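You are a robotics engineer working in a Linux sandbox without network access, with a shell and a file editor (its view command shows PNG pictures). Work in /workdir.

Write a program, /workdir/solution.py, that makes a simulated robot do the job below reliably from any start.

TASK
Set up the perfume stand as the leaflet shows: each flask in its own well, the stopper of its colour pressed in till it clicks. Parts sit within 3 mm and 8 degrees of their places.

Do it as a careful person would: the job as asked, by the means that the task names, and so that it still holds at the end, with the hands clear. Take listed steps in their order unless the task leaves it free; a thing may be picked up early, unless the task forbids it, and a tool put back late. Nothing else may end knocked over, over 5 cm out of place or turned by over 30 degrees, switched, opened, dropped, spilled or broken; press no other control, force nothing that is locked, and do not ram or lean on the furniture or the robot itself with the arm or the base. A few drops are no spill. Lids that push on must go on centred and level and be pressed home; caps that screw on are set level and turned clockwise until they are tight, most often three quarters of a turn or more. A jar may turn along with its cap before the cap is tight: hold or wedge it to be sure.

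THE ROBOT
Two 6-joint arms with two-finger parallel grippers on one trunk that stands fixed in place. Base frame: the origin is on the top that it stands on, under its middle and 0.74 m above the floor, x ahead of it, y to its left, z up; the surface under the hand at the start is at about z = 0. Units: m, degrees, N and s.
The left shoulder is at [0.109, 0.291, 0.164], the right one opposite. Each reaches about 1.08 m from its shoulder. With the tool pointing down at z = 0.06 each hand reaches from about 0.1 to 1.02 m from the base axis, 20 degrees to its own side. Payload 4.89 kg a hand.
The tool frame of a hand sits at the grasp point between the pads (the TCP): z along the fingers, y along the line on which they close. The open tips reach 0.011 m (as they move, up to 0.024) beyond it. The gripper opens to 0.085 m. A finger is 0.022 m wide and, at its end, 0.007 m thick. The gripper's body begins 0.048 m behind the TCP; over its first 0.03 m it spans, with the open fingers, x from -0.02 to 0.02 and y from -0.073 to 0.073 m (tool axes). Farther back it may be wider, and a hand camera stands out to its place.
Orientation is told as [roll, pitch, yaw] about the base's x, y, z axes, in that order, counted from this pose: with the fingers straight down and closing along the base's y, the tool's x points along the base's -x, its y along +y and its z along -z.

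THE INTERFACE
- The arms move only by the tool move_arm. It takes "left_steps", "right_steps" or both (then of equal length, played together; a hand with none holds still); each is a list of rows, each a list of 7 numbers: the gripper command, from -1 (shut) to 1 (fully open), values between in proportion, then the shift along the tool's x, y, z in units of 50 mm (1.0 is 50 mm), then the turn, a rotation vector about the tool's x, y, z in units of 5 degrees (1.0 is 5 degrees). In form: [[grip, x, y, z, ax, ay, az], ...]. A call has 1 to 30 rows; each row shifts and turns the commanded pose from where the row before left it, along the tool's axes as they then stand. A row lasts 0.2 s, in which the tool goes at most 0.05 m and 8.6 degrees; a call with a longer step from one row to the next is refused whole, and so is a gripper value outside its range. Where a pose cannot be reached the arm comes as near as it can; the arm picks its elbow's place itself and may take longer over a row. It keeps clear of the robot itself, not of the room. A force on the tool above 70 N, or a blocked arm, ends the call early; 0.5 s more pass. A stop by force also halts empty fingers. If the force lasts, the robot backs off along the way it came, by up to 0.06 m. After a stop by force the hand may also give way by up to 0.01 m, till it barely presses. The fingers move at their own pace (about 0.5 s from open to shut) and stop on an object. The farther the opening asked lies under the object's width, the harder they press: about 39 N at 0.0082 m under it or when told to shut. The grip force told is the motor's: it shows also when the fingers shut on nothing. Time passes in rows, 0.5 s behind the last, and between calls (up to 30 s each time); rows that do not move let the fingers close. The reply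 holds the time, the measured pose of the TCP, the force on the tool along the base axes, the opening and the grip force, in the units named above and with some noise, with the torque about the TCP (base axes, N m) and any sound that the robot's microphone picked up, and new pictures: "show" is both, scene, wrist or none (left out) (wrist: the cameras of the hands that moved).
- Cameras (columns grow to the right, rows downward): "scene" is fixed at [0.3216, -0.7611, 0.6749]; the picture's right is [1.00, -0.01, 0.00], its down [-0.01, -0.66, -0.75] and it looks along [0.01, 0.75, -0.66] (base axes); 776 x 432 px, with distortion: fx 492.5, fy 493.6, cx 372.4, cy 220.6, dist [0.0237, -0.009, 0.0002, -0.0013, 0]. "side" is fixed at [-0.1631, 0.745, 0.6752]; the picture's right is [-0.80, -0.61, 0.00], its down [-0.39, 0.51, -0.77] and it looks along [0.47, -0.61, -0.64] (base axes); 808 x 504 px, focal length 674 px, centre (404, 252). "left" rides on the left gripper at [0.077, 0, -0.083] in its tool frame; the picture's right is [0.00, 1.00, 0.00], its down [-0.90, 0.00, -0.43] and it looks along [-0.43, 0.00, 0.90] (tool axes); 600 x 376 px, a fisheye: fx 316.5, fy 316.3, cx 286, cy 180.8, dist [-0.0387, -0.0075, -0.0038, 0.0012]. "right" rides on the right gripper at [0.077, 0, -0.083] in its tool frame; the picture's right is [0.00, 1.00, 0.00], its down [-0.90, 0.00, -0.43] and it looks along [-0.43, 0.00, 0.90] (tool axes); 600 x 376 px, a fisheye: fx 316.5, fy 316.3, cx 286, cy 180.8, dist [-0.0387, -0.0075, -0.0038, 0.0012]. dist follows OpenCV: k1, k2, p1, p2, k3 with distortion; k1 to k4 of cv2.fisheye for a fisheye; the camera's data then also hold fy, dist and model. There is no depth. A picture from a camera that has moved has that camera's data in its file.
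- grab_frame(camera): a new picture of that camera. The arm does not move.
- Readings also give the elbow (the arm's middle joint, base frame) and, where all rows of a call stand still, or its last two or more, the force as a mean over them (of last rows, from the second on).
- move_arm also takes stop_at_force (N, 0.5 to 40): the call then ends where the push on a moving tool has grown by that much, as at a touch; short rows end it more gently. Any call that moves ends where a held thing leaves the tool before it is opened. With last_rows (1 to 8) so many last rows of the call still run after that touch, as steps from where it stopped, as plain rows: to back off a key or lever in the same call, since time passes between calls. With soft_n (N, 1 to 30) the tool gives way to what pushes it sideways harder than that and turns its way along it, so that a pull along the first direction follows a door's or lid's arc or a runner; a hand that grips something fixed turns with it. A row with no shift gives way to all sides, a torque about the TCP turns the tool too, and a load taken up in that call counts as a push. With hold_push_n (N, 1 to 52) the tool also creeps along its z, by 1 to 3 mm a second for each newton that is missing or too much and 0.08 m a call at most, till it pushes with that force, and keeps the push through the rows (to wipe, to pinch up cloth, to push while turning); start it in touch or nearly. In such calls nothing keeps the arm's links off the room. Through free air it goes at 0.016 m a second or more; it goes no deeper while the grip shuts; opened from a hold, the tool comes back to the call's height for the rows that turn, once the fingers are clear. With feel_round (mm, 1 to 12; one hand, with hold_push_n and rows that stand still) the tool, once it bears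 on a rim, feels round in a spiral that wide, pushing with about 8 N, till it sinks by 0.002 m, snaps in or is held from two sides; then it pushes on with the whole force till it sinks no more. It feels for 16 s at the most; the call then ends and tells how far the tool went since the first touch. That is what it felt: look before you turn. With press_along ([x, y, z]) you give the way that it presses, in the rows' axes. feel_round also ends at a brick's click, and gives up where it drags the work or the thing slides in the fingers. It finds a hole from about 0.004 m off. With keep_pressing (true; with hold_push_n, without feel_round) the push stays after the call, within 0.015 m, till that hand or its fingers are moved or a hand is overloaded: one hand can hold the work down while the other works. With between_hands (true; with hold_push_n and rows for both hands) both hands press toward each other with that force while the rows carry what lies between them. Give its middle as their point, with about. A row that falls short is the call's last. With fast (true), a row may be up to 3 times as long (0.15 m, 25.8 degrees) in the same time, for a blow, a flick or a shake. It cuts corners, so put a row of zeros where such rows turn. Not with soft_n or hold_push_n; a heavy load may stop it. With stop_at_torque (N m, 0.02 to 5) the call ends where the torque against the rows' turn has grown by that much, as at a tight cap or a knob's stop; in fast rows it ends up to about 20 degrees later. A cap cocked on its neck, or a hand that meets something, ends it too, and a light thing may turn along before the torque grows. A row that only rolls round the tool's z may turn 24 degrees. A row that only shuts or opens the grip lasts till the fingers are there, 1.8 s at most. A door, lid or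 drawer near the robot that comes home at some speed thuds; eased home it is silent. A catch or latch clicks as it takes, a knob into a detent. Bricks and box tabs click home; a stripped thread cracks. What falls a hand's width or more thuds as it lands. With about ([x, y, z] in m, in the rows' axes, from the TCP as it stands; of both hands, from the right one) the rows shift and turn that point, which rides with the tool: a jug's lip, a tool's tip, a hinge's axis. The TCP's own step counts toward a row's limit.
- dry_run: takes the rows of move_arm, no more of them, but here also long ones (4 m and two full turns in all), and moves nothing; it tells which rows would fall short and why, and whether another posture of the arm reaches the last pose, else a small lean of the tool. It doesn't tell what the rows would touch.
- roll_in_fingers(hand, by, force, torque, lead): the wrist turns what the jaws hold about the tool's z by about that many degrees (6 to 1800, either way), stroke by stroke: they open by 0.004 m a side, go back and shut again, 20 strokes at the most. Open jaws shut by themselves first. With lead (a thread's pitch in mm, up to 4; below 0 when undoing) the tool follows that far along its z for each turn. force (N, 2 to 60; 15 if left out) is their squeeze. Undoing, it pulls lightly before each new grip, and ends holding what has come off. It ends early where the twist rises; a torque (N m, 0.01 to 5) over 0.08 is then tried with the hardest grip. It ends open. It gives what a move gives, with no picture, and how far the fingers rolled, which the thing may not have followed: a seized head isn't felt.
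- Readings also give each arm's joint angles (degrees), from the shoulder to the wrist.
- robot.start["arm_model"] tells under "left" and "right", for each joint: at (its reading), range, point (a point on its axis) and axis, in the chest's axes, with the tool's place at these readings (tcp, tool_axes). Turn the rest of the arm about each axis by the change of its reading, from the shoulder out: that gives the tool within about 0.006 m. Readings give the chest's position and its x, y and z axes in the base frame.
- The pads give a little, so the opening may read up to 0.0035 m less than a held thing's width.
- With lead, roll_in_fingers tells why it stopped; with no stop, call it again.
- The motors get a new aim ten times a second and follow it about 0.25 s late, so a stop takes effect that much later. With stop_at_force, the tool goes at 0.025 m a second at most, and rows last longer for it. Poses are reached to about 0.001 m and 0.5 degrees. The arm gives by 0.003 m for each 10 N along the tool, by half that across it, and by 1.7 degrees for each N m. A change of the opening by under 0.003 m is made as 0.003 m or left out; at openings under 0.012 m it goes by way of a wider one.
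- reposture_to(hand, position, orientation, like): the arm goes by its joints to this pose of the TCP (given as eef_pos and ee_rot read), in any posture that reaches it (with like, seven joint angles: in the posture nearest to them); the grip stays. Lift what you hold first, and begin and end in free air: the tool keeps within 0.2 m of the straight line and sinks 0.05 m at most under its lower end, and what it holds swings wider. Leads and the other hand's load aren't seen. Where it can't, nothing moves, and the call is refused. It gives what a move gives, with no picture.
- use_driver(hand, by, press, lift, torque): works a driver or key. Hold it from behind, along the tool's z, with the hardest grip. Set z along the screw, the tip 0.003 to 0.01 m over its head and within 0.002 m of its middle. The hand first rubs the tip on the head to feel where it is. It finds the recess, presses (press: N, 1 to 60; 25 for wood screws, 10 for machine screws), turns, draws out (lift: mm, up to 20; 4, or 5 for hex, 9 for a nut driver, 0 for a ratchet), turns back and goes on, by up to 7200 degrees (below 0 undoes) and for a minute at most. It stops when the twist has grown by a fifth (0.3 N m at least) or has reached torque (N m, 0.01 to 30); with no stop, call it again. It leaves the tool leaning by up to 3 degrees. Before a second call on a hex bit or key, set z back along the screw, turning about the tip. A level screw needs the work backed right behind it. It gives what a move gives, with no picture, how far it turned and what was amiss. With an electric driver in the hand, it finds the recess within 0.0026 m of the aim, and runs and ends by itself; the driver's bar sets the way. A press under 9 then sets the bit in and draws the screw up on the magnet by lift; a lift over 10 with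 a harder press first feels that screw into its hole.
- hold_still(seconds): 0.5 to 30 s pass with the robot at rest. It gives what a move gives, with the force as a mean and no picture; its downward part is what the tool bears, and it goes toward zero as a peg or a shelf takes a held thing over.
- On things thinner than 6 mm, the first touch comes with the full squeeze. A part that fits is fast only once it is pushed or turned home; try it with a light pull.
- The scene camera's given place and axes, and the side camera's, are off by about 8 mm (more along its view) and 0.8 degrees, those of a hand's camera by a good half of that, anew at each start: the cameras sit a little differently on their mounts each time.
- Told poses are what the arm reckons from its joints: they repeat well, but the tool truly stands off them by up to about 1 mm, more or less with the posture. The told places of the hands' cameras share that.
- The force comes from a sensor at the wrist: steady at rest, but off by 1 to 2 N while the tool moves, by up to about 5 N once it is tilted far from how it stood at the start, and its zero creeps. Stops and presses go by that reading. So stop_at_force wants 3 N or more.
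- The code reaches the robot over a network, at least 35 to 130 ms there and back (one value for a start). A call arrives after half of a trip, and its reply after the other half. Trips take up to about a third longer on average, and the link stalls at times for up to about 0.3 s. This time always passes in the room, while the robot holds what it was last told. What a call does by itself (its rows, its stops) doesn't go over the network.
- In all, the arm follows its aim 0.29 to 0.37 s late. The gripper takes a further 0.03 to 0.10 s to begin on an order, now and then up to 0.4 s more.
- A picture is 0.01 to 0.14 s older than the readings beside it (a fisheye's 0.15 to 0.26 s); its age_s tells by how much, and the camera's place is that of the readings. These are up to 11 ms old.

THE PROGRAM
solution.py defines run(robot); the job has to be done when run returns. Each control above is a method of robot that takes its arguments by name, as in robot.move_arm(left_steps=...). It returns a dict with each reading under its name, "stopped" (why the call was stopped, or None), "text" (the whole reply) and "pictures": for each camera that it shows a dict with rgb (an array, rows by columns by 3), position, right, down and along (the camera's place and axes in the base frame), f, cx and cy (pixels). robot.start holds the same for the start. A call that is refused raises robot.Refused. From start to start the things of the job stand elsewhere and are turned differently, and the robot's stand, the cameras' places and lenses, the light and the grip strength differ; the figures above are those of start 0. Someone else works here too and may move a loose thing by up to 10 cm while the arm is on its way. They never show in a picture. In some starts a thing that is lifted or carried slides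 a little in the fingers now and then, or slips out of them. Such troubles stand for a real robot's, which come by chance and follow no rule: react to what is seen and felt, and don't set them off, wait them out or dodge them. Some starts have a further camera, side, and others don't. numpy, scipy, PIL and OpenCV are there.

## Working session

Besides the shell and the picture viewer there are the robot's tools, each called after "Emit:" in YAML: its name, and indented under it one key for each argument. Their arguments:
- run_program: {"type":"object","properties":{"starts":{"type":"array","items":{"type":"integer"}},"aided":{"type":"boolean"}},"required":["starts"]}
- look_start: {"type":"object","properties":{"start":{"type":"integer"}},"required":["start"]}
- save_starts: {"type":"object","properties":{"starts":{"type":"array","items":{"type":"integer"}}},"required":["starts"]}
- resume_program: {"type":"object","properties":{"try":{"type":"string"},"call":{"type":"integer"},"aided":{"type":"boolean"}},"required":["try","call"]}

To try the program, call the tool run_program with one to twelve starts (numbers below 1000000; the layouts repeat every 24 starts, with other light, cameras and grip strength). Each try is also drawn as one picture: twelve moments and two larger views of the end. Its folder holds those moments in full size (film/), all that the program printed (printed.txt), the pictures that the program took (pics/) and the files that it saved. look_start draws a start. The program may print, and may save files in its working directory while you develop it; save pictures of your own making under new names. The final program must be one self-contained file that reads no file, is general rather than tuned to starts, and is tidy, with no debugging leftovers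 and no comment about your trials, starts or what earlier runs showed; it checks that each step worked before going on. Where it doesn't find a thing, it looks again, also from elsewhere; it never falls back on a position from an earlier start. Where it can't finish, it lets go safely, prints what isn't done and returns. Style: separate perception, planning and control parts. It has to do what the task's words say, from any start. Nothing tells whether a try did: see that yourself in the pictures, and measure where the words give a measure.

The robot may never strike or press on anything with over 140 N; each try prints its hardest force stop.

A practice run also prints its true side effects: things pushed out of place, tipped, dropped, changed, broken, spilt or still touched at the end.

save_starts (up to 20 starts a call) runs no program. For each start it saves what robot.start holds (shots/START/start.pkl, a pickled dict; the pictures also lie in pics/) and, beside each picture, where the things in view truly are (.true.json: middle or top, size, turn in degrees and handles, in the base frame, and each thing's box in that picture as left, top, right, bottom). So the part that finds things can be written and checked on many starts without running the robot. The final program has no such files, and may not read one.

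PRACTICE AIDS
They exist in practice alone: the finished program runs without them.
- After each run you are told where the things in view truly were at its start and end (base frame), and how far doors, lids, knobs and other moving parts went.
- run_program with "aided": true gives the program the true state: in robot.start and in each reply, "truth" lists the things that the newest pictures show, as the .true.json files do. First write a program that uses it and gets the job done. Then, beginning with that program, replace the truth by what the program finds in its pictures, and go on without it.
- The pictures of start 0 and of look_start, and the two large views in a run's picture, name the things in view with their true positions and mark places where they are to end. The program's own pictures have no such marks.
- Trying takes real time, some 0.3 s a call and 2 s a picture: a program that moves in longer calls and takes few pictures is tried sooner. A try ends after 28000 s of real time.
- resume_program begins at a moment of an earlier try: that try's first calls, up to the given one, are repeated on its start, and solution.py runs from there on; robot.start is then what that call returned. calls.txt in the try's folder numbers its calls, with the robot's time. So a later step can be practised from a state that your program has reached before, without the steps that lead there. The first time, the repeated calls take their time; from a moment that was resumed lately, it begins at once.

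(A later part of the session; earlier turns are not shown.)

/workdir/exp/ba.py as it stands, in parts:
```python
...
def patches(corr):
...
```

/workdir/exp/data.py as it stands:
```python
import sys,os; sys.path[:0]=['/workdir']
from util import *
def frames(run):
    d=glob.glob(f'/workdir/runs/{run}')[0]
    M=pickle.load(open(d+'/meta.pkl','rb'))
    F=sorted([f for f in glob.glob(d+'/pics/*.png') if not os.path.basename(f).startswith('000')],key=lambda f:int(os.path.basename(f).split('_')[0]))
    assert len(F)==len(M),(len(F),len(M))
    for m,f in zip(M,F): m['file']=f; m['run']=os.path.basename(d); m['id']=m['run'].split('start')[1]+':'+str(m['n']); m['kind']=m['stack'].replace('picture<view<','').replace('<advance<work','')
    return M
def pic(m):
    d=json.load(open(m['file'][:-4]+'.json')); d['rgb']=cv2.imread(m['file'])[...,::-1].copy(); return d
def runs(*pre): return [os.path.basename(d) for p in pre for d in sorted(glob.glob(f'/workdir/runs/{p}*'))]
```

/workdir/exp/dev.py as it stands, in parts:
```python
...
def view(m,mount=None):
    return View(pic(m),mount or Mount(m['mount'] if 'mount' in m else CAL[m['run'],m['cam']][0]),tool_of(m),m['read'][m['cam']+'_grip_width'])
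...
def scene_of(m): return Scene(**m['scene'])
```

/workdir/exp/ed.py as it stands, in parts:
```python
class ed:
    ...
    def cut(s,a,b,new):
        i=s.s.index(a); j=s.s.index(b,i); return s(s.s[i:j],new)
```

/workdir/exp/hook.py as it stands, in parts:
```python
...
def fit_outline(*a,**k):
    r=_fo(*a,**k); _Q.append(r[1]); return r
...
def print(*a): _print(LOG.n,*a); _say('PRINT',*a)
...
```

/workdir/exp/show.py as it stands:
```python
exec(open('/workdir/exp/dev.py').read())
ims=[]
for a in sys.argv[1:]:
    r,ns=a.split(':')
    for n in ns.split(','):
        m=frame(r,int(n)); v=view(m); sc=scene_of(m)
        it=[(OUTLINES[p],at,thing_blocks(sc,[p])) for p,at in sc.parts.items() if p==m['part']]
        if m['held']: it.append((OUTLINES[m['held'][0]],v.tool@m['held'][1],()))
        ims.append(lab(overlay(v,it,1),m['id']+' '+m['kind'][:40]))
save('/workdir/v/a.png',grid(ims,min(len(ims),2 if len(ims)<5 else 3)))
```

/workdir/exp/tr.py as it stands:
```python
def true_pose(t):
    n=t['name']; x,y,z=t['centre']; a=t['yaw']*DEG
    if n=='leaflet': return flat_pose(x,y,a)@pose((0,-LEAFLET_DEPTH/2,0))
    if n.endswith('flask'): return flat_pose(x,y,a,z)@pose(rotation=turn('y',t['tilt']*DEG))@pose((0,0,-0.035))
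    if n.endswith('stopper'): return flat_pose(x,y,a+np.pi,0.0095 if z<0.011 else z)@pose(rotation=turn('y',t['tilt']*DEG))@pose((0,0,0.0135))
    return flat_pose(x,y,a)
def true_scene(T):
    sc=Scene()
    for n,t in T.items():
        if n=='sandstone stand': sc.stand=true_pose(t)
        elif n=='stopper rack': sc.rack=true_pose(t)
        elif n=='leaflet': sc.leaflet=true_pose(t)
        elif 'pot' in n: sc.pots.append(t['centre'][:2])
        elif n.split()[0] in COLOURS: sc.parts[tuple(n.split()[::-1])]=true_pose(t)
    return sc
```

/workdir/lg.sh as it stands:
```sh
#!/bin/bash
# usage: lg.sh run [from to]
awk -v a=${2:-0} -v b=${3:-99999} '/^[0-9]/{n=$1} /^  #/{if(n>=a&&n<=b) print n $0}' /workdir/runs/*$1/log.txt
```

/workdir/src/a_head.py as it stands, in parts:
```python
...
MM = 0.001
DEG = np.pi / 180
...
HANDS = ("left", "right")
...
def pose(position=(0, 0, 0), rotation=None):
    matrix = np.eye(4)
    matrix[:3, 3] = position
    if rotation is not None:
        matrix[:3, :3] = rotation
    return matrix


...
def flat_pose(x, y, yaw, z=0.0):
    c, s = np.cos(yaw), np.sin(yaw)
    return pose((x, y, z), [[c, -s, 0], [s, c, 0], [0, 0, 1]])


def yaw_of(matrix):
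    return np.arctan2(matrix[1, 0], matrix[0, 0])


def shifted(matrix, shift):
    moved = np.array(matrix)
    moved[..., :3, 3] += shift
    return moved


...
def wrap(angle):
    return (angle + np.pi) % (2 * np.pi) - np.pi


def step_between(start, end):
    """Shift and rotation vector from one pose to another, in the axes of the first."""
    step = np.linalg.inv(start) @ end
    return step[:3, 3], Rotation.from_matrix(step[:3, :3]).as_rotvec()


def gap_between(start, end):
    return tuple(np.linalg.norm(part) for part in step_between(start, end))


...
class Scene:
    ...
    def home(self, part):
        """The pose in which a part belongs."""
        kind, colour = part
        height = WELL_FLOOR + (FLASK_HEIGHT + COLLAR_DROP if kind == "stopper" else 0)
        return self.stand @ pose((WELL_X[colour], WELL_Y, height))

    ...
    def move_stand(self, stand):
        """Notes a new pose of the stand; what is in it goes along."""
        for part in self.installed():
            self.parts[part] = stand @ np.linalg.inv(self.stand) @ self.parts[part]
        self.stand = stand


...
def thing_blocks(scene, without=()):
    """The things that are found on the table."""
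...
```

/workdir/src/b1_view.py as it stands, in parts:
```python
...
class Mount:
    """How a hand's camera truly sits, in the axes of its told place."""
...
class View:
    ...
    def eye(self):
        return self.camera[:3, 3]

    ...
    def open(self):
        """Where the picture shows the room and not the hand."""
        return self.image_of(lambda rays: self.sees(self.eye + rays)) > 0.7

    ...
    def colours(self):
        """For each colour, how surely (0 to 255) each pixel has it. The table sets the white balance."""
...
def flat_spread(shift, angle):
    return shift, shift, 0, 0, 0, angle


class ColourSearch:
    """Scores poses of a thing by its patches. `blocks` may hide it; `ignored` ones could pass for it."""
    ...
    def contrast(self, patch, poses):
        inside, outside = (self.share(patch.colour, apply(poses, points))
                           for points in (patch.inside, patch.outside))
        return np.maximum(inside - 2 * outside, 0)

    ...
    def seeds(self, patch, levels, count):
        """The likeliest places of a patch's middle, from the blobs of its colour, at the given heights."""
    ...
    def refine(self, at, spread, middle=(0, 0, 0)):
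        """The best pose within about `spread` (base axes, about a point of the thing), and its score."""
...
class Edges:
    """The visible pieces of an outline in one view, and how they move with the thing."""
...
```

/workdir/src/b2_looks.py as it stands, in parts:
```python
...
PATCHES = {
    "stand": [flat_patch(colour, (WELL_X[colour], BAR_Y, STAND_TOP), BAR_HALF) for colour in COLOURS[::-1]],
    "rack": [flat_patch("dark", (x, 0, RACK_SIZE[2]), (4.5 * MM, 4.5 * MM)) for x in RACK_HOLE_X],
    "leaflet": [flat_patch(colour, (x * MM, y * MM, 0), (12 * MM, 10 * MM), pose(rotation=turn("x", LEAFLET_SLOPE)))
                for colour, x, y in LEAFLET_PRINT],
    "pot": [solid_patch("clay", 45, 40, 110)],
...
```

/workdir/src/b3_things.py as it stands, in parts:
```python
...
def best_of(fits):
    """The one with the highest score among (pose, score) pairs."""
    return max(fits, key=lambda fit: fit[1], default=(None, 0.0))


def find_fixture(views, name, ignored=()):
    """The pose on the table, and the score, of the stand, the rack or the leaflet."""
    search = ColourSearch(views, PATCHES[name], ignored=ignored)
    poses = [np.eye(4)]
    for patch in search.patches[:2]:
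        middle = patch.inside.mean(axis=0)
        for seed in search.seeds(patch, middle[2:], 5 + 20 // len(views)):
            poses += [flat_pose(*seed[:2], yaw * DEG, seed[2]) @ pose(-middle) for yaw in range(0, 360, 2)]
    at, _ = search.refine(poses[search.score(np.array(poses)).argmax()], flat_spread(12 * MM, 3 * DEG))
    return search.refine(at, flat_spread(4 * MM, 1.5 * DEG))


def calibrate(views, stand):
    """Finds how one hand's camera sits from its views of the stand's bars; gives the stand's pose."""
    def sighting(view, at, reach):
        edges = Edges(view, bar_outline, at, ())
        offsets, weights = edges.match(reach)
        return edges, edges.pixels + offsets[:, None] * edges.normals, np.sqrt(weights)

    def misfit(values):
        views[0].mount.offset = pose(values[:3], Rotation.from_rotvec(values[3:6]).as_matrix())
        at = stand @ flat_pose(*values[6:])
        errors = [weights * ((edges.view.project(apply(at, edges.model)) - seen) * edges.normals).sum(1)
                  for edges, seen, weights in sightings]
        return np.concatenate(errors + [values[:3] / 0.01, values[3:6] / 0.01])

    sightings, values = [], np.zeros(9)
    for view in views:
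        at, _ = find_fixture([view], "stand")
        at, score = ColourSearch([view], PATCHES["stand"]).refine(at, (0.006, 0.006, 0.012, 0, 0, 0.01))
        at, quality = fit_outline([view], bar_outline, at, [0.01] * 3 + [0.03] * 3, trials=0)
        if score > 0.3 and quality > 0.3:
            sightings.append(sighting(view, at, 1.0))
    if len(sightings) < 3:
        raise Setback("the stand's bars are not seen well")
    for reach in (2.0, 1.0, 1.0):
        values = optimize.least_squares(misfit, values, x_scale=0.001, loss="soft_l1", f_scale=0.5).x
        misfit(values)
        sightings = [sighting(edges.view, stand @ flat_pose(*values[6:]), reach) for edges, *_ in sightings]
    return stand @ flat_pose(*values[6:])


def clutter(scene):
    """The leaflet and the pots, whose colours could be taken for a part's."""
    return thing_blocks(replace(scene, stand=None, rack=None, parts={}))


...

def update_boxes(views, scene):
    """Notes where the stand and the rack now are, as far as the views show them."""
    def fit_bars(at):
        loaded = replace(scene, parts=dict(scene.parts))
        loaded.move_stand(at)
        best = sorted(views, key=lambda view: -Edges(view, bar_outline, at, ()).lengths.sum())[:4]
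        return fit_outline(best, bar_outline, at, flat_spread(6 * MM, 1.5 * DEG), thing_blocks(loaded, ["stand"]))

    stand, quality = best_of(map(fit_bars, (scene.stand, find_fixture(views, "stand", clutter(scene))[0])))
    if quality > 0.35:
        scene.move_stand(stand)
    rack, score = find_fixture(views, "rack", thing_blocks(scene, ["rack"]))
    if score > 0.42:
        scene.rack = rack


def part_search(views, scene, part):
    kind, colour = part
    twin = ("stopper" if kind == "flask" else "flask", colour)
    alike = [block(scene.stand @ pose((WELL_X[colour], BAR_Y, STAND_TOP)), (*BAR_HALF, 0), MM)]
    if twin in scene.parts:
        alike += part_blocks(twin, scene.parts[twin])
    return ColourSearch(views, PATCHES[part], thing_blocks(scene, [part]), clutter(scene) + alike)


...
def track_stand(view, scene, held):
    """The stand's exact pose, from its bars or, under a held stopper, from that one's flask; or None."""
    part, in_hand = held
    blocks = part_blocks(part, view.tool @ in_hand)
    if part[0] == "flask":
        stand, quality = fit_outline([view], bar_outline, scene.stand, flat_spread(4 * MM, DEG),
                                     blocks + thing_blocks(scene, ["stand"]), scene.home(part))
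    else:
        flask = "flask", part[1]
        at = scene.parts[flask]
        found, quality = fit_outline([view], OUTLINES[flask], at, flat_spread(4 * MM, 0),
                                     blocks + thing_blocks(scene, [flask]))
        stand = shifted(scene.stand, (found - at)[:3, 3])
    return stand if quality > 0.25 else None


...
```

```bash
cd /workdir && export OMP_NUM_THREADS=1 && cp -r src bak/src_ctx5 2>/dev/null; cat > /tmp/e.py <<'E'
import sys; sys.path.insert(0,'exp')
from ed import ed
e=ed('src/b3_things.py')
e.cut('def update_boxes(views, scene):','def part_search(','''def fit_bars(views, at, blocks, pivot=None):
    """The exact pose of a stand that is near `at`, and a quality that is 0 unless its bars show their colours."""
    search = ColourSearch(views, PATCHES["stand"], blocks)
    fits = [fit_outline(views, bar_outline, start, flat_spread(4 * MM, DEG), blocks, pivot, trials=0)
            for start in (at, search.refine(at, flat_spread(12 * MM, 2 * DEG))[0])]
    return best_of((at, quality * (search.score(at[None])[0] > 0.02)) for at, quality in fits)


def update_boxes(views, scene):
    """Notes where the stand and the rack now are, as far as the views show them."""
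    def fit_stand(at):
        loaded = replace(scene, parts=dict(scene.parts))
        loaded.move_stand(at)
        best = sorted(views, key=lambda view: -Edges(view, bar_outline, at, ()).lengths.sum())[:4]
        return fit_bars(best, at, thing_blocks(loaded, ["stand"]))

    stand, quality = best_of(map(fit_stand, (scene.stand, find_fixture(views, "stand", clutter(scene))[0])))
    if quality > 0.35:
        scene.move_stand(stand)
    rack, score = find_fixture(views, "rack", thing_blocks(scene, ["rack"]), scene.rack)
    if score > 0.42:
        scene.rack = rack


''')
e('''        stand, quality = fit_outline([view], bar_outline, scene.stand, flat_spread(4 * MM, DEG),
                                     blocks + thing_blocks(scene, ["stand"]), scene.home(part))
''','''        stand, quality = fit_bars([view], scene.stand, blocks + thing_blocks(scene, ["stand"]), scene.home(part))
''')
e.cut('def find_fixture(','def calibrate(','''def find_fixture(views, name, ignored=(), known=None):
    """The pose on the table, and the score, of the stand, the rack or the leaflet.

    A `known` pose is kept unless another one is much likelier.
    """
    search = ColourSearch(views, PATCHES[name], ignored=ignored)
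    poses = [np.eye(4)]
    for patch in search.patches[:2]:
        middle = patch.inside.mean(axis=0)
        for seed in search.seeds(patch, middle[2:], 5 + 20 // len(views)):
            poses += [flat_pose(*seed[:2], yaw * DEG, seed[2]) @ pose(-middle) for yaw in range(0, 360, 2)]
    at, _ = search.refine(poses[search.score(np.array(poses)).argmax()], flat_spread(12 * MM, 3 * DEG))
    at, score = search.refine(at, flat_spread(4 * MM, 1.5 * DEG))
    return known if known is not None and search.score(known[None])[0] > score / 3 else at, score


''')
E
cat exp/ed.py; python /tmp/e.py; grep -n "def fit_bars" -A32 src/b3_things.py; grep -n "def find_fixture" -A22 src/b3_things.py
```

```text
class ed:
    def __init__(s,p): s.p='/workdir/'+p; s.s=open(s.p).read()
    def __call__(s,a,b):
        assert s.s.count(a)>=1,a
        s.s=s.s.replace(a,b); open(s.p,'w').write(s.s); return s
    def cut(s,a,b,new):
        i=s.s.index(a); j=s.s.index(b,i); return s(s.s[i:j],new)
89:def fit_bars(views, at, blocks, pivot=None):
90-    """The exact pose of a stand that is near `at`, and a quality that is 0 unless its bars show their colours."""
91-    search = ColourSearch(views, PATCHES["stand"], blocks)
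92-    fits = [fit_outline(views, bar_outline, start, flat_spread(4 * MM, DEG), blocks, pivot, trials=0)
93-            for start in (at, search.refine(at, flat_spread(12 * MM, 2 * DEG))[0])]
94-    return best_of((at, quality * (search.score(at[None])[0] > 0.02)) for at, quality in fits)
95-
96-
97-def update_boxes(views, scene):
98-    """Notes where the stand and the rack now are, as far as the views show them."""
99-    def fit_stand(at):
100-        loaded = replace(scene, parts=dict(scene.parts))
101-        loaded.move_stand(at)
102-        best = sorted(views, key=lambda view: -Edges(view, bar_outline, at, ()).lengths.sum())[:4]
103-        return fit_bars(best, at, thing_blocks(loaded, ["stand"]))
104-
105-    stand, quality = best_of(map(fit_stand, (scene.stand, find_fixture(views, "stand", clutter(scene))[0])))
106-    if quality > 0.35:
107-        scene.move_stand(stand)
108-    rack, score = find_fixture(views, "rack", thing_blocks(scene, ["rack"]), scene.rack)
109-    if score > 0.42:
110-        scene.rack = rack
111-
112-
113-def part_search(views, scene, part):
114-    kind, colour = part
115-    twin = ("stopper" if kind == "flask" else "flask", colour)
116-    alike = [block(scene.stand @ pose((WELL_X[colour], BAR_Y, STAND_TOP)), (*BAR_HALF, 0), MM)]
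117-    if twin in scene.parts:
118-        alike += part_blocks(twin, scene.parts[twin])
119-    return ColourSearch(views, PATCHES[part], thing_blocks(scene, [part]), clutter(scene) + alike)
120-
121-
8:def find_fixture(views, name, ignored=(), known=None):
9-    """The pose on the table, and the score, of the stand, the rack or the leaflet.
10-
11-    A `known` pose is kept unless another one is much likelier.
12-    """
13-    search = ColourSearch(views, PATCHES[name], ignored=ignored)
14-    poses = [np.eye(4)]
15-    for patch in search.patches[:2]:
16-        middle = patch.inside.mean(axis=0)
17-        for seed in search.seeds(patch, middle[2:], 5 + 20 // len(views)):
18-            poses += [flat_pose(*seed[:2], yaw * DEG, seed[2]) @ pose(-middle) for yaw in range(0, 360, 2)]
19-    at, _ = search.refine(poses[search.score(np.array(poses)).argmax()], flat_spread(12 * MM, 3 * DEG))
20-    at, score = search.refine(at, flat_spread(4 * MM, 1.5 * DEG))
21-    return known if known is not None and search.score(known[None])[0] > score / 3 else at, score
22-
23-
24-def calibrate(views, stand):
25-    """Finds how one hand's camera sits from its views of the stand's bars; gives the stand's pose."""
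26-    def sighting(view, at, reach):
27-        edges = Edges(view, bar_outline, at, ())
28-        offsets, weights = edges.match(reach)
29-        return edges, edges.pixels + offsets[:, None] * edges.normals, np.sqrt(weights)
30-
```

```bash
cd /workdir && export OMP_NUM_THREADS=1 && cat > /tmp/t2.py <<'E'
exec(open('/workdir/exp/dev.py').read())
rng=np.random.default_rng(1)
def one(m):
    v=view(m); T=true_scene(m['T']); part,ih=m['held']; o=m['id']
    for d in (0,2,5,9):
        sc=scene_of(m); a=rng.uniform(0,7); sc.stand=T.stand@flat_pose(d*MM*np.cos(a),d*MM*np.sin(a),rng.uniform(-1,1)*d*.15*DEG) if d else sc.stand
        st=track_stand(v,sc,m['held'])
        if st is None: o+='  none'; continue
        sc.stand=st
        o+=f"  {np.linalg.norm((sc.home(part)-T.home(part))[:2,3])*1000:.1f}/{wrap(yaw_of(st)-yaw_of(T.stand))/DEG:.1f}"
    return o
F=[m for r in runs('017','018','021','022') for m in frames(r) if m['kind'].startswith('hover_over_home<seat')]
for m in F: print(one(m))
E
python /tmp/t2.py | paste - - 
```

```text
46:100  1.3/-0.4  1.1/-0.7  0.8/-1.1  1.8/0.3	46:129  1.7/-0.1  1.6/-0.2  1.4/-0.6  1.8/-0.1
46:158  1.3/-0.1  1.3/-0.1  1.3/-0.1  1.3/-0.1	46:189  1.2/-0.3  1.2/-0.2  4.9/-0.4  5.5/-0.3
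52:101  0.2/0.2  0.2/0.2  0.2/0.2  0.2/0.2	52:133  0.3/0.2  0.3/0.2  0.4/0.1  0.4/0.1
52:162  0.6/0.3  0.6/0.3  0.6/0.3  0.6/0.3	52:194  0.8/0.2  0.7/0.2  0.8/0.2  0.7/0.2
53:103  0.1/-0.1  0.1/-0.1  0.1/-0.1  0.1/-0.1	53:134  0.4/0.0  0.4/0.0  0.4/0.0  0.4/0.0
53:166  0.2/-0.1  0.1/-0.0  0.2/-0.1  0.2/-0.1	53:196  0.2/-0.1  0.2/-0.2  0.2/-0.2  0.3/-0.3
54:106  0.1/-0.5  0.1/-0.5  0.1/-0.5  0.2/-0.5	54:136  0.8/-0.5  0.8/-0.5  0.8/-0.5  0.8/-0.5
54:167  0.8/-0.3  0.8/-0.3  0.8/-0.3  0.8/-0.3	54:196  0.1/-0.2  0.1/-0.2  0.0/-0.2  0.0/-0.2
55:102  0.8/-0.3  0.8/-0.3  0.8/-0.3  0.8/-0.3	55:132  0.4/-0.3  0.5/0.1  0.6/-0.7  0.4/-0.4
55:136  0.5/-0.4  0.5/-0.3  0.5/-0.1  0.9/0.9	55:165  0.5/-0.2  0.5/-0.2  0.5/-0.2  0.5/-0.2
55:198  0.2/-0.3  0.2/-0.3  0.2/-0.3  0.2/-0.3	55:202  0.2/-0.3  0.2/-0.3  0.3/-0.3  0.2/-0.3
56:101  0.4/0.1  0.4/0.1  0.4/0.1  0.4/0.1	56:128  0.4/0.0  0.4/0.0  0.3/0.2  0.3/0.1
56:157  0.1/0.2  0.1/0.2  0.2/0.3  0.1/0.2	56:188  0.4/0.3  0.4/0.2  0.4/0.3  0.4/0.3
58:137  0.7/-0.3  0.7/-0.3  0.7/-0.3  0.7/-0.3	58:168  0.5/-0.3  0.4/-0.3  0.5/-0.3  0.4/-0.3
58:198  0.2/-0.3  0.2/-0.3  0.3/-0.2  0.2/-0.2	58:231  1.1/-0.3  1.1/-0.2  1.2/-0.4  1.2/-0.4
59:100  0.7/0.4  0.7/0.3  0.7/0.3  0.7/0.3	59:130  1.3/0.3  1.4/0.2  1.2/0.4  1.6/0.1
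59:162  2.0/0.5  2.0/0.5  2.1/0.5  2.0/0.5	59:193  1.0/-0.5  1.0/-0.5  1.0/-0.4  1.0/-0.5
63:101  0.7/0.1  0.7/0.1  0.8/0.1  0.7/0.1	63:128  0.8/0.2  0.8/0.2  0.8/0.2  0.8/0.2
63:158  0.5/0.1  0.5/0.0  0.5/0.1  0.5/0.1	63:189  0.4/0.0  0.4/0.1  0.3/-0.1  0.3/-0.0
64:107  0.2/0.2  0.1/0.2  0.2/0.2  0.2/0.2	64:139  0.5/0.2  0.6/0.3  0.6/0.2  0.5/0.2
64:167  0.1/0.2  0.0/0.2  0.1/0.1  0.1/0.2	64:196  0.6/0.2  0.6/0.2  0.6/0.2  0.6/0.2
65:100  1.1/-0.2  1.1/-0.3  1.0/-0.7  1.1/-0.3	65:129  1.2/-0.0  1.3/0.0  1.2/-0.0  1.2/-0.1
65:161  1.0/-0.4  1.0/-0.3  0.9/-0.4  1.0/-0.4	65:191  1.3/-0.3  1.3/-0.3  1.3/-0.3  1.3/-0.3
66:104  0.4/0.3  0.4/0.2  0.4/0.2  0.5/0.2	66:135  0.2/0.2  0.2/0.2  0.2/0.2  0.2/0.2
66:201  0.3/0.2  0.3/0.2  0.3/0.2  0.2/0.1	66:235  0.6/0.2  0.5/0.1  0.5/0.1  0.5/0.1
67:134  1.1/0.4  1.1/0.4  1.0/0.4  1.0/0.4	67:164  0.8/0.4  0.8/0.4  0.8/0.4  0.8/0.4
67:194  1.0/0.5  0.9/0.4  1.0/0.5  5.6/0.4	67:224  1.4/0.4  1.4/0.6  1.2/-0.1  1.8/1.3
68:103  1.0/-0.5  1.0/-0.5  1.0/-0.5  1.0/-0.5	68:133  1.6/-0.5  1.7/-0.1  1.6/-1.0  1.7/0.1
68:164  0.4/-1.1  0.3/-0.2  1.1/0.6  0.4/-1.1	68:196  0.7/-0.6  0.7/-0.6  0.7/-0.6  0.7/-0.6
69:106  0.8/0.3  0.8/0.3  0.8/0.3  0.8/0.3	69:135  1.1/0.3  1.1/0.2  1.1/0.2  1.1/0.2
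69:167  0.1/0.4  0.1/0.4  0.1/0.4  0.1/0.4	69:198  0.1/0.3  0.1/0.3  0.1/0.2  0.2/0.4
76:101  0.7/0.1  0.6/0.2  0.7/0.1  0.7/0.1	76:130  0.7/0.2  0.7/0.1  0.7/0.2  0.7/0.2
76:161  0.7/0.3  0.7/0.2  0.7/0.3  0.7/0.3	76:211  1.3/0.2  1.3/0.2  1.3/0.2  1.3/0.0
100:103  0.2/0.2  0.2/0.2  0.1/0.2  0.1/0.2	100:134  0.6/0.3  0.5/0.3  0.7/0.2  0.6/0.3
100:165  0.5/0.3  0.5/0.3  0.5/0.3  0.5/0.3	100:198  0.8/0.2  0.8/0.2  0.8/0.2  0.8/0.2
102:103  0.8/-0.3  0.8/-0.3  0.8/-0.3  0.8/-0.3	102:133  1.4/-0.3  1.4/-0.4  1.4/-0.4  1.4/-0.4
102:166  0.8/-0.5  0.8/-0.5  0.8/-0.5  0.7/-0.5	102:340  0.9/-0.4  0.9/-0.4  0.9/-0.5  0.9/-0.5
83:166  0.5/0.5  0.5/0.5  0.5/0.5  0.5/0.5	83:237  1.5/0.4  1.5/0.3  1.5/0.4  1.5/0.4
83:267  0.4/0.4  0.4/0.4  0.4/0.4  0.4/0.4	83:340  0.5/0.4  0.4/0.3  0.4/0.2  0.5/0.3
84:141  0.9/0.2  0.9/0.1  1.0/0.2  0.9/0.2	84:257  0.3/0.1  0.3/0.1  0.3/0.1  0.3/0.1
84:260  0.3/0.1  0.4/0.2  0.3/0.1  0.4/0.1	84:320  0.3/0.2  0.3/0.1  0.3/0.3  0.3/0.1
84:351  0.9/0.2  1.0/0.2  1.0/0.2  1.0/0.2	85:141  0.2/-0.2  0.3/-0.2  0.3/-0.2  0.2/-0.2
85:304  0.7/-0.1  0.7/-0.1  0.7/-0.1  0.7/-0.1	85:360  0.3/-0.2  0.3/-0.2  0.3/-0.2  0.3/-0.2
85:390  0.4/-0.2  0.4/-0.2  0.5/-0.0  0.5/-0.1	86:141  1.4/0.3  1.4/0.3  1.4/0.3  1.4/0.3
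86:151  1.6/0.3  1.6/0.3  1.6/0.3  1.6/0.3	86:161  1.5/0.3  1.5/0.3  1.5/0.3  1.5/0.3
86:219  0.7/0.3  0.8/0.3  0.7/0.3  0.8/0.3	86:249  0.5/0.4  0.5/0.4  0.5/0.4  0.5/0.4
86:307  1.0/0.3  1.0/0.3  1.0/0.3  1.0/0.4	86:337  0.8/0.4  0.8/0.3  0.8/0.4  0.8/0.4
87:135  0.3/0.1  0.3/0.1  0.3/0.1  0.3/0.1	87:200  0.4/0.1  0.4/0.0  0.4/0.0  0.4/0.1
87:230  0.4/-0.0  0.4/-0.0  0.4/0.1  0.4/-0.0	87:264  0.6/0.0  0.6/0.1  0.6/0.0  0.6/-0.2
88:191  1.1/0.3  1.1/0.3  1.1/0.3  1.1/0.3	88:261  0.8/0.3  0.8/0.3  0.9/0.3  0.8/0.3
88:292  0.7/0.2  0.7/0.1  0.7/0.3  0.7/0.2	88:323  1.2/0.3  1.2/0.2  1.1/0.1  1.2/0.2
```

```bash
cd /workdir && export OMP_NUM_THREADS=1 && cat > /tmp/e.py <<'E'
import sys; sys.path.insert(0,'exp')
from ed import ed
e=ed('src/b3_things.py')
e.cut('def fit_bars(','def update_boxes(','''def fit_bars(views, at, blocks, pivot=None):
    """The exact pose of a stand that is near `at`, and a quality: 0 unless the bars show their colours."""
    search = ColourSearch(views, PATCHES["stand"], blocks)
    fits = [fit_outline(views, bar_outline, start, flat_spread(4 * MM, DEG), blocks, pivot, trials=0)
            for start in (at, search.refine(at, flat_spread(12 * MM, DEG))[0])]
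    at, quality = max(fits, key=lambda fit: fit[1] * search.score(fit[0][None])[0])
    return at, quality * (search.score(at[None])[0] > 0.02)


''')
E
python /tmp/e.py; python /tmp/t2.py > /tmp/o2.txt; grep -E "none| [2-9]\.[0-9]/|[0-9][0-9]\.[0-9]/" /tmp/o2.txt; cat > exp/p_box.py <<'E'
exec(open('/workdir/exp/dev.py').read())
def groups(r):
    M=frames(r); G=[]; last=None
    for m in M:
        k=m['kind']
        if k.startswith('look<look_around<search') or 'look_over' in k:
            if G and last==k and len(G[-1])<3: G[-1].append(m)
            else: G.append([m])
        last=k
    return G[-7:]
def one(g):
    V=[view(m) for m in g]; T=true_scene(g[-1]['T']); o=f"{g[-1]['id']} {len(g)}"
    for mv in (0,1):
        sc=scene_of(g[-1]); sc.parts=dict(sc.parts); sc.move_stand(T.stand@flat_pose(0.001,0.0005,0.003)); sc.rack=T.rack@flat_pose(0.001,-0.001,0.005)
        if mv: sc.move_stand(sc.stand@flat_pose(0.03,0.04,0.2)); sc.rack=shifted(sc.rack,(0.05,0,0))
        update_boxes(V,sc)
        o+=f" | {gap_between(sc.stand,T.stand)[0]*1000:.1f} {np.linalg.norm((sc.rack-T.rack)[:3,3])*1000:.1f}"
    return o
for r in runs('018','021','022'):
    for g in groups(r): print(one(g))
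E
python exp/p_box.py | paste - - -
```

```text
46:189  1.2/-0.3  1.2/-0.2  5.5/-0.3  5.4/-0.3
59:162  2.0/0.5  2.0/0.5  2.0/0.5  2.0/0.5
67:194  6.3/0.5  6.0/0.4  5.7/0.4  6.3/0.4
63:433 2 | 0.5 1.4 | 0.6 48.6	64:420 2 | 0.3 1.4 | 0.3 0.6	65:369 3 | 1.1 1.4 | 1.1 0.6
65:406 3 | 1.0 1.4 | 1.0 49.0	65:519 2 | 1.1 1.4 | 1.1 1.1	66:176 3 | 1.0 1.4 | 1.1 49.0
66:479 2 | 0.2 1.4 | 0.2 1.5	67:109 3 | 0.9 1.4 | 0.9 1.8	67:375 3 | 0.9 1.4 | 51.0 0.8
67:483 2 | 1.2 1.4 | 1.2 49.0	68:424 2 | 0.9 1.4 | 1.0 49.0	69:434 2 | 0.5 1.4 | 0.5 1.1
76:189 3 | 1.3 1.4 | 1.3 49.2	76:350 2 | 1.2 1.4 | 1.1 0.6	76:498 2 | 0.8 1.4 | 0.7 49.2
100:471 2 | 0.5 1.4 | 0.5 49.2	102:209 3 | 0.4 1.4 | 0.5 49.4	102:275 3 | 0.7 1.4 | 0.7 49.4
102:372 3 | 1.3 1.4 | 1.3 1.1	102:612 2 | 1.3 1.4 | 1.3 49.4	83:130 3 | 0.2 1.4 | 0.2 1.6
83:212 3 | 1.2 1.4 | 1.2 48.9	83:363 3 | 0.7 1.4 | 0.7 1.5	83:461 3 | 0.4 1.4 | 0.4 0.8
83:536 3 | 0.3 1.4 | 0.3 48.9	83:588 3 | 0.6 1.4 | 51.0 1.1	83:735 2 | 0.2 1.4 | 0.2 48.9
84:117 3 | 0.9 1.4 | 0.9 49.0	84:185 3 | 1.1 1.4 | 1.1 49.0	84:210 3 | 1.1 1.4 | 1.2 49.0
84:416 3 | 0.6 1.4 | 0.6 1.1	84:508 3 | 0.1 1.4 | 0.1 49.0	84:553 3 | 1.1 1.4 | 51.0 1.0
85:117 3 | 0.5 1.4 | 0.5 1.4	85:185 3 | 0.5 1.4 | 0.5 48.8	85:278 3 | 1.2 1.4 | 1.2 48.8
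85:480 3 | 0.7 1.4 | 0.7 48.8	85:529 3 | 0.4 1.4 | 0.4 1.7	85:664 3 | 0.8 1.4 | 0.8 0.4
85:729 2 | 0.4 1.4 | 0.4 48.8	86:116 3 | 0.6 1.4 | 0.5 49.1	86:187 3 | 0.8 1.4 | 0.8 44.5
86:428 3 | 0.9 4.0 | 0.9 4.0	86:567 3 | 1.3 1.4 | 1.2 1.3	86:661 3 | 1.1 1.4 | 51.0 2.0
86:721 2 | 0.6 1.4 | 0.6 49.1	87:110 3 | 0.5 1.4 | 0.5 48.6	87:178 3 | 0.6 1.4 | 0.6 48.6
87:355 3 | 0.3 1.4 | 0.3 0.7	87:447 3 | 0.7 1.4 | 0.7 48.6	87:613 3 | 0.9 1.4 | 0.9 0.4
87:679 2 | 0.4 1.4 | 0.4 48.6	88:166 3 | 1.2 1.4 | 1.2 49.0	88:236 3 | 1.1 1.4 | 1.1 2.0
88:413 3 | 1.3 1.4 | 1.3 49.0	88:461 3 | 1.1 1.4 | 51.0 41.3	88:576 3 | 1.1 1.4 | 51.0 49.0
88:736 2 | 0.3 1.4 | 0.3 49.0		
```

```bash
cd /workdir && export OMP_NUM_THREADS=1 && cat > /tmp/e.py <<'E'
import sys; sys.path.insert(0,'exp')
from ed import ed
e=ed('src/b3_things.py')
e.cut('def fit_bars(','def update_boxes(','''def fit_bars(views, at, blocks, pivot=None):
    """The exact pose of a stand that is near `at`, and a quality: 0 unless the bars show their colours."""
    search = ColourSearch(views, PATCHES["stand"], blocks)
    by_colour, _ = search.refine(at, flat_spread(12 * MM, DEG))
    fits = [fit_outline(views, bar_outline, start, flat_spread(5 * MM, DEG), blocks, pivot, trials)
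            for start in (at, by_colour) for trials in (0, 700)]
    return best_of((at, quality * (search.score(at[None])[0] > 0.02)) for at, quality in fits)


''')
E
python /tmp/e.py; python /tmp/t2.py > /tmp/o2.txt; grep -E "none| [2-9]\.[0-9]/|[0-9][0-9]\.[0-9]/|^67:194|^46:189" /tmp/o2.txt; python exp/p_box.py | awk '{print $4,$7}' | sort -n | tr '\n' ';'; python exp/show.py 018_start67:194
```

```text
46:189  1.2/-0.3  1.2/-0.3  1.2/-0.2  1.2/-0.3
59:162  2.0/0.5  2.0/0.5  2.0/0.5  2.0/0.5
67:194  1.0/0.5  0.9/0.4  1.0/0.5  1.0/0.4
0.1 0.1;0.2 0.2;0.2 0.2;0.2 0.2;0.3 0.3;0.3 0.3;0.3 0.3;0.3 0.3;0.4 0.4;0.4 0.4;0.4 0.4;0.4 0.4;0.5 0.5;0.5 0.5;0.5 0.5;0.5 0.5;0.5 0.5;0.5 0.5;0.6 0.5;0.6 0.6;0.6 0.6;0.6 0.6;0.6 0.6;0.6 51.0;0.7 0.7;0.7 0.7;0.7 0.7;0.7 0.7;0.8 0.7;0.8 0.8;0.8 0.8;0.9 0.9;0.9 0.9;0.9 0.9;0.9 0.9;0.9 1.0;1.0 1.0;1.0 1.1;1.0 51.0;1.1 1.1;1.1 1.1;1.1 1.1;1.1 1.1;1.1 1.1;1.1 51.0;1.1 51.0;1.1 51.0;1.1 51.0;1.2 1.2;1.2 1.2;1.2 1.2;1.2 1.2;1.2 1.2;1.2 1.2;1.3 1.3;1.3 1.3;1.3 1.3;1.3 1.3;
```

View /workdir/v/a.png

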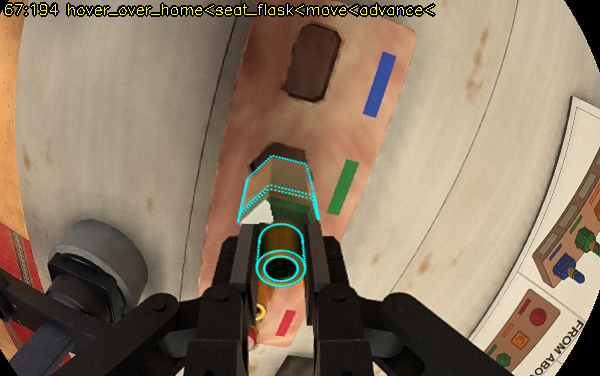

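```bash
cd /workdir && export OMP_NUM_THREADS=1 && ./lg.sh 022_start88 0 130 | head; cat > /tmp/t3.py <<'E'
exec(open('/workdir/exp/dev.py').read())
M=frames('022_start88')
G=[m for m in M if 'survey<prepare' in m['kind']][:10]
V=[view(m,Mount()) for m in G]; T=true_scene(M[30]['T'])
at,s=find_fixture(V,'stand'); print(at[:2,3],yaw_of(at)/DEG,s,T.stand[:2,3],yaw_of(T.stand)/DEG)
S=ColourSearch(V,PATCHES['stand']); a,s=S.refine(T.stand,flat_spread(.01,.03)); print('near truth',s,[S.contrast(p,a[None]) for p in S.patches])
for m,v in zip(G,V):
    S=ColourSearch([v],PATCHES['stand']); a,s=S.refine(T.stand,flat_spread(.012,.03)); b,s2=find_fixture([v],'stand')
    print(m['n'],m['cam'],(a-T.stand)[:2,3]*1000,round(s,2),np.array([S.contrast(p,a[None])[0] for p in S.patches]),'alone',round(s2,2),(b-T.stand)[:2,3]*1000)
ims=[v.rgb for v in V]
cv2.imwrite('/workdir/v/a.png',cv2.resize(np.vstack([np.hstack(ims[:5]),np.hstack(ims[5:])]),None,fx=.6,fy=.6,interpolation=cv2.INTER_AREA)[...,::-1])
for h in HANDS: print(h,[step_between(np.eye(4),m['mount']) for m in G if m['cam']==h][0])
E
python /tmp/t3.py
```

```text
48  # PRINT Setback: the stand is not found.
[ 0.68 -0.2 ] -89.30082979679894 0.04449862576209496 [ 0.29 -0.18] -166.0
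near truth 0.15008137160189622 [array([0.15]), array([0.16]), array([0.09]), array([0.22])]
10 left [ 1.92 -5.18] 0.0 [0. 0. 0. 0.] alone 0.0 [-290.44  170.09]
14 left [ 2.01 -9.34] 0.11 [0.   0.   0.36 0.52] alone 0.1 [187.16 -41.33]
18 left [-1.61 -6.26] 0.36 [0.   0.72 0.81 0.82] alone 0.36 [-1.77 -6.17]
22 left [ 0.81 -5.45] 0.8 [0.8  0.83 0.81 0.76] alone 0.8 [ 0.3  -5.31]
26 left [ 1.24 -9.61] 0.22 [0.09 0.08 0.47 0.52] alone 0.07 [260.37 -78.28]
32 right [ 1.92 -5.18] 0.0 [0. 0. 0. 0.] alone 0.05 [ 168.4  -197.56]
36 right [-0.1   0.63] 0.38 [0.   0.82 0.82 0.82] alone 0.37 [0.   0.48]
40 right [0.4  5.57] 0.35 [0.   0.6  0.82 0.82] alone 0.35 [0.59 5.03]
44 right [-2.11  7.27] 0.37 [0.82 0.81 0.78 0.  ] alone 0.37 [-2.29  7.09]
48 right [-1.96  1.2 ] 0.8 [0.82 0.83 0.79 0.76] alone 0.8 [-1.99  0.88]
left (array([0., 0., 0.]), array([-0.,  0.,  0.]))
right (array([-0.  , -0.  , -0.01]), array([-0.01, -0.  ,  0.  ]))
```

View /workdir/v/a.png

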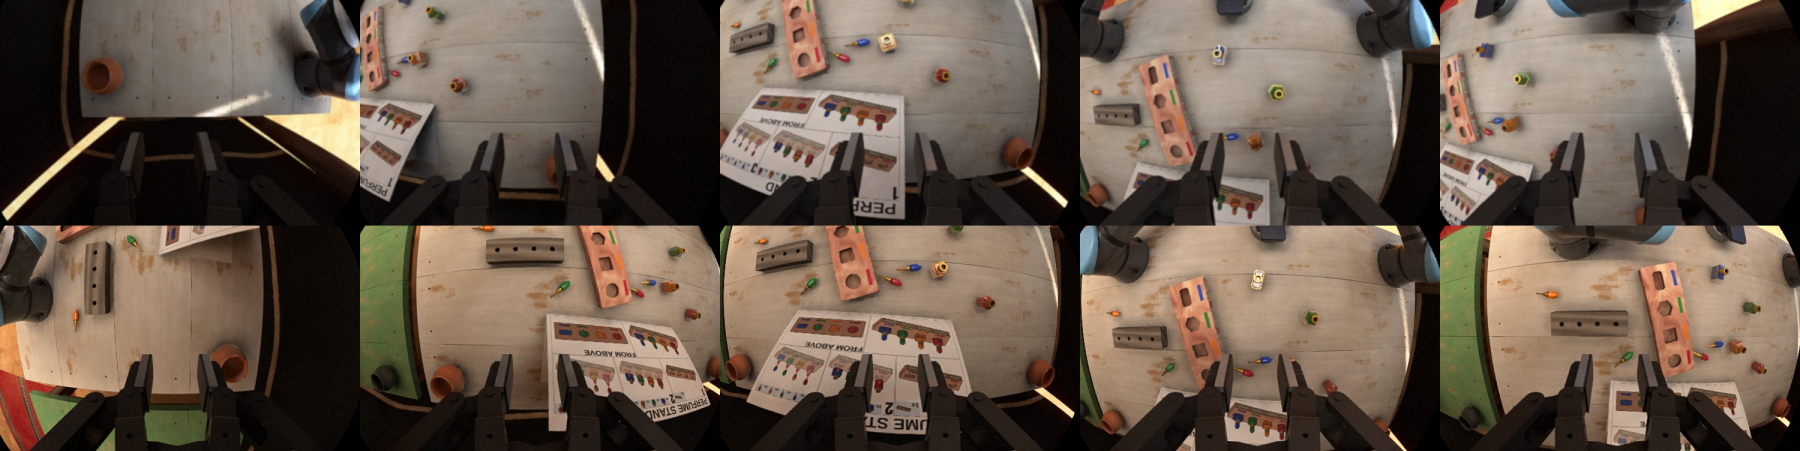

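```bash
cd /workdir && export OMP_NUM_THREADS=1 && cat > /tmp/t3.py <<'E'
exec(open('/workdir/exp/dev.py').read())
for r in runs('016','017','018','019','020','021','022'):
    try: M=frames(r)
    except Exception as e: continue
    G=[m for m in M if 'survey<prepare' in m['kind']][:10]
    V=[view(m,Mount()) for m in G]; T=true_scene(G[-1]['T']); t=time.time()
    at,s=find_fixture(V,'stand'); o=f"{r} joint {s:.2f} {gap_between(at,T.stand)[0]*1000:.0f}"
    F=[find_fixture([v],'stand') for v in V]; a,s=best_of(F)
    o+=f" single {s:.2f} {gap_between(a,T.stand)[0]*1000:.0f} false {max([0]+[s for a,s in F if gap_between(a,T.stand)[0]>.03]):.2f}"
    at,s=find_fixture(V,'leaflet'); o+=f" leaflet {s:.2f} {gap_between(at,T.leaflet)[0]*1000:.0f}"
    print(o,f"{time.time()-t:.1f}s",flush=True)
E
python /tmp/t3.py
```

```text
016_start57 joint 0.78 3 single 0.83 5 false 0.04 leaflet 0.80 4 1.4s
017_start46 joint 0.61 1 single 0.80 2 false 0.15 leaflet 0.73 1 1.4s
017_start52 joint 0.76 7 single 0.83 8 false 0.04 leaflet 0.70 8 1.3s
017_start53 joint 0.62 4 single 0.83 4 false 0.03 leaflet 0.51 3 1.4s
017_start54 joint 0.44 2 single 0.81 4 false 0.12 leaflet 0.43 6 1.3s
017_start55 joint 0.60 2 single 0.83 1 false 0.16 leaflet 0.58 4 1.4s
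017_start56 joint 0.79 2 single 0.83 2 false 0.10 leaflet 0.72 2 1.4s
017_start58 joint 0.37 8 single 0.83 7 false 0.14 leaflet 0.43 5 1.4s
017_start59 joint 0.36 2 single 0.80 3 false 0.07 leaflet 0.37 1 1.4s
018_start63 joint 0.65 5 single 0.82 8 false 0.04 leaflet 0.57 3 1.4s
018_start64 joint 0.38 4 single 0.83 9 false 0.10 leaflet 0.51 9 1.5s
018_start65 joint 0.68 3 single 0.82 4 false 0.09 leaflet 0.63 2 1.4s
018_start66 joint 0.77 4 single 0.82 5 false 0.09 leaflet 0.72 3 1.4s
018_start67 joint 0.24 13 single 0.83 6 false 0.24 leaflet 0.28 12 1.5s
018_start68 joint 0.62 7 single 0.83 5 false 0.04 leaflet 0.43 4 1.5s
018_start69 joint 0.47 4 single 0.83 6 false 0.05 leaflet 0.45 4 1.4s
018_start76 joint 0.50 5 single 0.82 4 false 0.04 leaflet 0.65 5 1.4s
019_start70 joint 0.38 4 single 0.80 10 false 0.11 leaflet 0.60 4 1.5s
019_start71 joint 0.64 6 single 0.83 3 false 0.04 leaflet 0.61 9 1.5s
019_start72 joint 0.15 7 single 0.81 6 false 0.16 leaflet 0.57 4 1.5s
019_start73 joint 0.39 12 single 0.83 12 false 0.04 leaflet 0.42 13 1.5s
019_start74 joint 0.76 4 single 0.82 3 false 0.04 leaflet 0.71 3 1.4s
019_start75 joint 0.28 10 single 0.83 7 false 0.08 leaflet 0.40 3 1.5s
020_start77 joint 0.65 2 single 0.83 2 false 0.03 leaflet 0.60 4 1.4s
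020_start78 joint 0.29 1 single 0.83 1 false 0.13 leaflet 0.63 6 1.4s
020_start79 joint 0.42 6 single 0.82 4 false 0.16 leaflet 0.67 6 1.5s
020_start80 joint 0.47 3 single 0.82 2 false 0.12 leaflet 0.49 4 1.4s
020_start81 joint 0.58 2 single 0.83 2 false 0.04 leaflet 0.58 4 1.5s
020_start82 joint 0.30 3 single 0.83 2 false 0.12 leaflet 0.45 4 1.4s
021_start100 joint 0.52 1 single 0.83 1 false 0.04 leaflet 0.59 2 1.4s
021_start102 joint 0.23 8 single 0.82 9 false 0.21 leaflet 0.34 5 1.5s
022_start83 joint 0.18 11 single 0.81 12 false 0.04 leaflet 0.35 9 1.4s
022_start84 joint 0.29 5 single 0.79 6 false 0.07 leaflet 0.62 5 1.3s
022_start85 joint 0.70 2 single 0.83 1 false 0.09 leaflet 0.71 3 1.4s
022_start86 joint 0.75 3 single 0.83 4 false 0.12 leaflet 0.52 4 1.4s
022_start87 joint 0.80 4 single 0.83 5 false 0.03 leaflet 0.67 2 1.4s
022_start88 joint 0.04 389 single 0.80 2 false 0.10 leaflet 0.52 3 1.4s
```

```bash
cd /workdir && export OMP_NUM_THREADS=1 && cat > /tmp/t3.py <<'E'
exec(open('/workdir/exp/dev.py').read())
def e(a,b): 
    d,an=gap_between(a,b); return f"{d*1000:.0f}mm {an/DEG:.1f}"
for r in runs('017','018','019','021','022'):
    M=frames(r); G=[m for m in M if 'survey<prepare' in m['kind']][:10]; o=r
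    for V in ([view(m,Mount()) for m in G],[view(m) for m in M if 'prepare' in m['kind']]):
        T=true_scene(G[-1]['T'])
        at,s=find_fixture(V,'leaflet'); o+=f" | joint {s:.2f} {e(at,T.leaflet)}"
        F=[find_fixture([v],'leaflet') for v in V]; a,s=best_of(F)
        o+=f" single {s:.2f} {e(a,T.leaflet)} false {max([0]+[s for a,s in F if gap_between(a,T.leaflet)[0]>.03]):.2f}"
    print(o,flush=True)
E
python /tmp/t3.py
```

```text
017_start46 | joint 0.73 1mm 0.5 single 0.81 3mm 0.2 false 0.13 | joint 0.82 2mm 0.2 single 0.83 2mm 0.1 false 0.09
017_start52 | joint 0.70 8mm 0.5 single 0.83 9mm 0.7 false 0.06 | joint 0.84 1mm 0.6 single 0.83 2mm 0.7 false 0.14
017_start53 | joint 0.51 3mm 0.2 single 0.81 3mm 0.6 false 0.07 | joint 0.78 0mm 0.5 single 0.82 0mm 0.5 false 0.07
017_start54 | joint 0.43 6mm 0.1 single 0.82 5mm 0.5 false 0.06 | joint 0.74 1mm 0.7 single 0.83 1mm 0.4 false 0.07
017_start55 | joint 0.58 4mm 0.2 single 0.81 5mm 0.3 false 0.08 | joint 0.72 1mm 0.2 single 0.81 0mm 0.3 false 0.08
017_start56 | joint 0.72 2mm 0.2 single 0.83 4mm 0.2 false 0.10 | joint 0.76 1mm 0.3 single 0.83 2mm 0.5 false 0.07
017_start58 | joint 0.43 5mm 0.0 single 0.82 9mm 0.1 false 0.08 | joint 0.79 1mm 0.0 single 0.83 1mm 0.1 false 0.09
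017_start59 | joint 0.37 1mm 0.1 single 0.81 2mm 0.3 false 0.06 | joint 0.76 2mm 0.3 single 0.81 2mm 0.3 false 0.07
018_start63 | joint 0.57 3mm 0.2 single 0.83 3mm 0.5 false 0.09 | joint 0.80 1mm 0.0 single 0.83 1mm 0.2 false 0.15
018_start64 | joint 0.51 9mm 0.1 single 0.81 10mm 0.5 false 0.07 | joint 0.83 1mm 0.6 single 0.83 3mm 0.7 false 0.07
018_start65 | joint 0.63 2mm 0.0 single 0.80 4mm 0.1 false 0.08 | joint 0.79 1mm 0.3 single 0.80 2mm 0.1 false 0.08
018_start66 | joint 0.72 3mm 0.3 single 0.83 3mm 0.4 false 0.08 | joint 0.81 1mm 0.1 single 0.83 0mm 0.0 false 0.08
018_start67 | joint 0.28 12mm 0.3 single 0.82 5mm 0.5 false 0.05 | joint 0.76 1mm 0.2 single 0.82 1mm 0.0 false 0.07
018_start68 | joint 0.43 4mm 0.4 single 0.83 3mm 0.7 false 0.07 | joint 0.83 0mm 0.2 single 0.82 1mm 0.2 false 0.07
018_start69 | joint 0.45 4mm 0.1 single 0.83 7mm 0.8 false 0.07 | joint 0.79 0mm 0.3 single 0.83 3mm 0.4 false 0.07
018_start76 | joint 0.65 5mm 0.3 single 0.81 7mm 0.2 false 0.06 | joint 0.78 2mm 0.4 single 0.82 0mm 0.4 false 0.07
019_start70 | joint 0.60 4mm 0.2 single 0.76 8mm 0.2 false 0.12 | joint 0.78 1mm 0.1 single 0.83 1mm 0.2 false 0.11
019_start71 | joint 0.61 9mm 0.2 single 0.82 3mm 0.9 false 0.06 | joint 0.79 1mm 0.5 single 0.82 2mm 0.6 false 0.08
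019_start72 | joint 0.57 4mm 0.7 single 0.80 8mm 0.2 false 0.10 | joint 0.77 2mm 0.3 single 0.81 2mm 0.6 false 0.10
019_start73 | joint 0.42 13mm 0.1 single 0.82 13mm 0.0 false 0.08 | joint 0.78 0mm 0.1 single 0.83 1mm 0.0 false 0.08
019_start74 | joint 0.71 3mm 0.0 single 0.82 5mm 0.1 false 0.08 | joint 0.78 1mm 0.2 single 0.82 0mm 0.1 false 0.08
019_start75 | joint 0.40 3mm 0.6 single 0.82 7mm 0.1 false 0.07 | joint 0.77 3mm 0.2 single 0.82 0mm 0.3 false 0.07
021_start100 | joint 0.59 2mm 0.0 single 0.82 2mm 0.3 false 0.07 | joint 0.79 2mm 0.5 single 0.82 1mm 0.6 false 0.07
021_start102 | joint 0.34 5mm 0.8 single 0.82 8mm 0.8 false 0.07 | joint 0.74 1mm 0.6 single 0.82 1mm 0.7 false 0.08
022_start83 | joint 0.35 9mm 0.4 single 0.81 13mm 0.7 false 0.07 | joint 0.76 1mm 0.4 single 0.82 0mm 0.2 false 0.09
022_start84 | joint 0.62 5mm 0.7 single 0.79 4mm 0.6 false 0.10 | joint 0.77 0mm 0.3 single 0.82 1mm 0.3 false 0.07
022_start85 | joint 0.71 3mm 0.0 single 0.83 1mm 1.0 false 0.07 | joint 0.82 1mm 0.3 single 0.83 1mm 0.3 false 0.07
022_start86 | joint 0.52 4mm 0.9 single 0.81 5mm 0.4 false 0.07 | joint 0.75 2mm 0.2 single 0.81 2mm 0.1 false 0.07
022_start87 | joint 0.67 2mm 0.0 single 0.82 6mm 0.1 false 0.10 | joint 0.77 1mm 0.0 single 0.82 2mm 0.2 false 0.10
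022_start88 | joint 0.52 3mm 0.2 single 0.81 8mm 0.6 false 0.07 | joint 0.78 0mm 0.5 single 0.82 3mm 0.7 false 0.10
```

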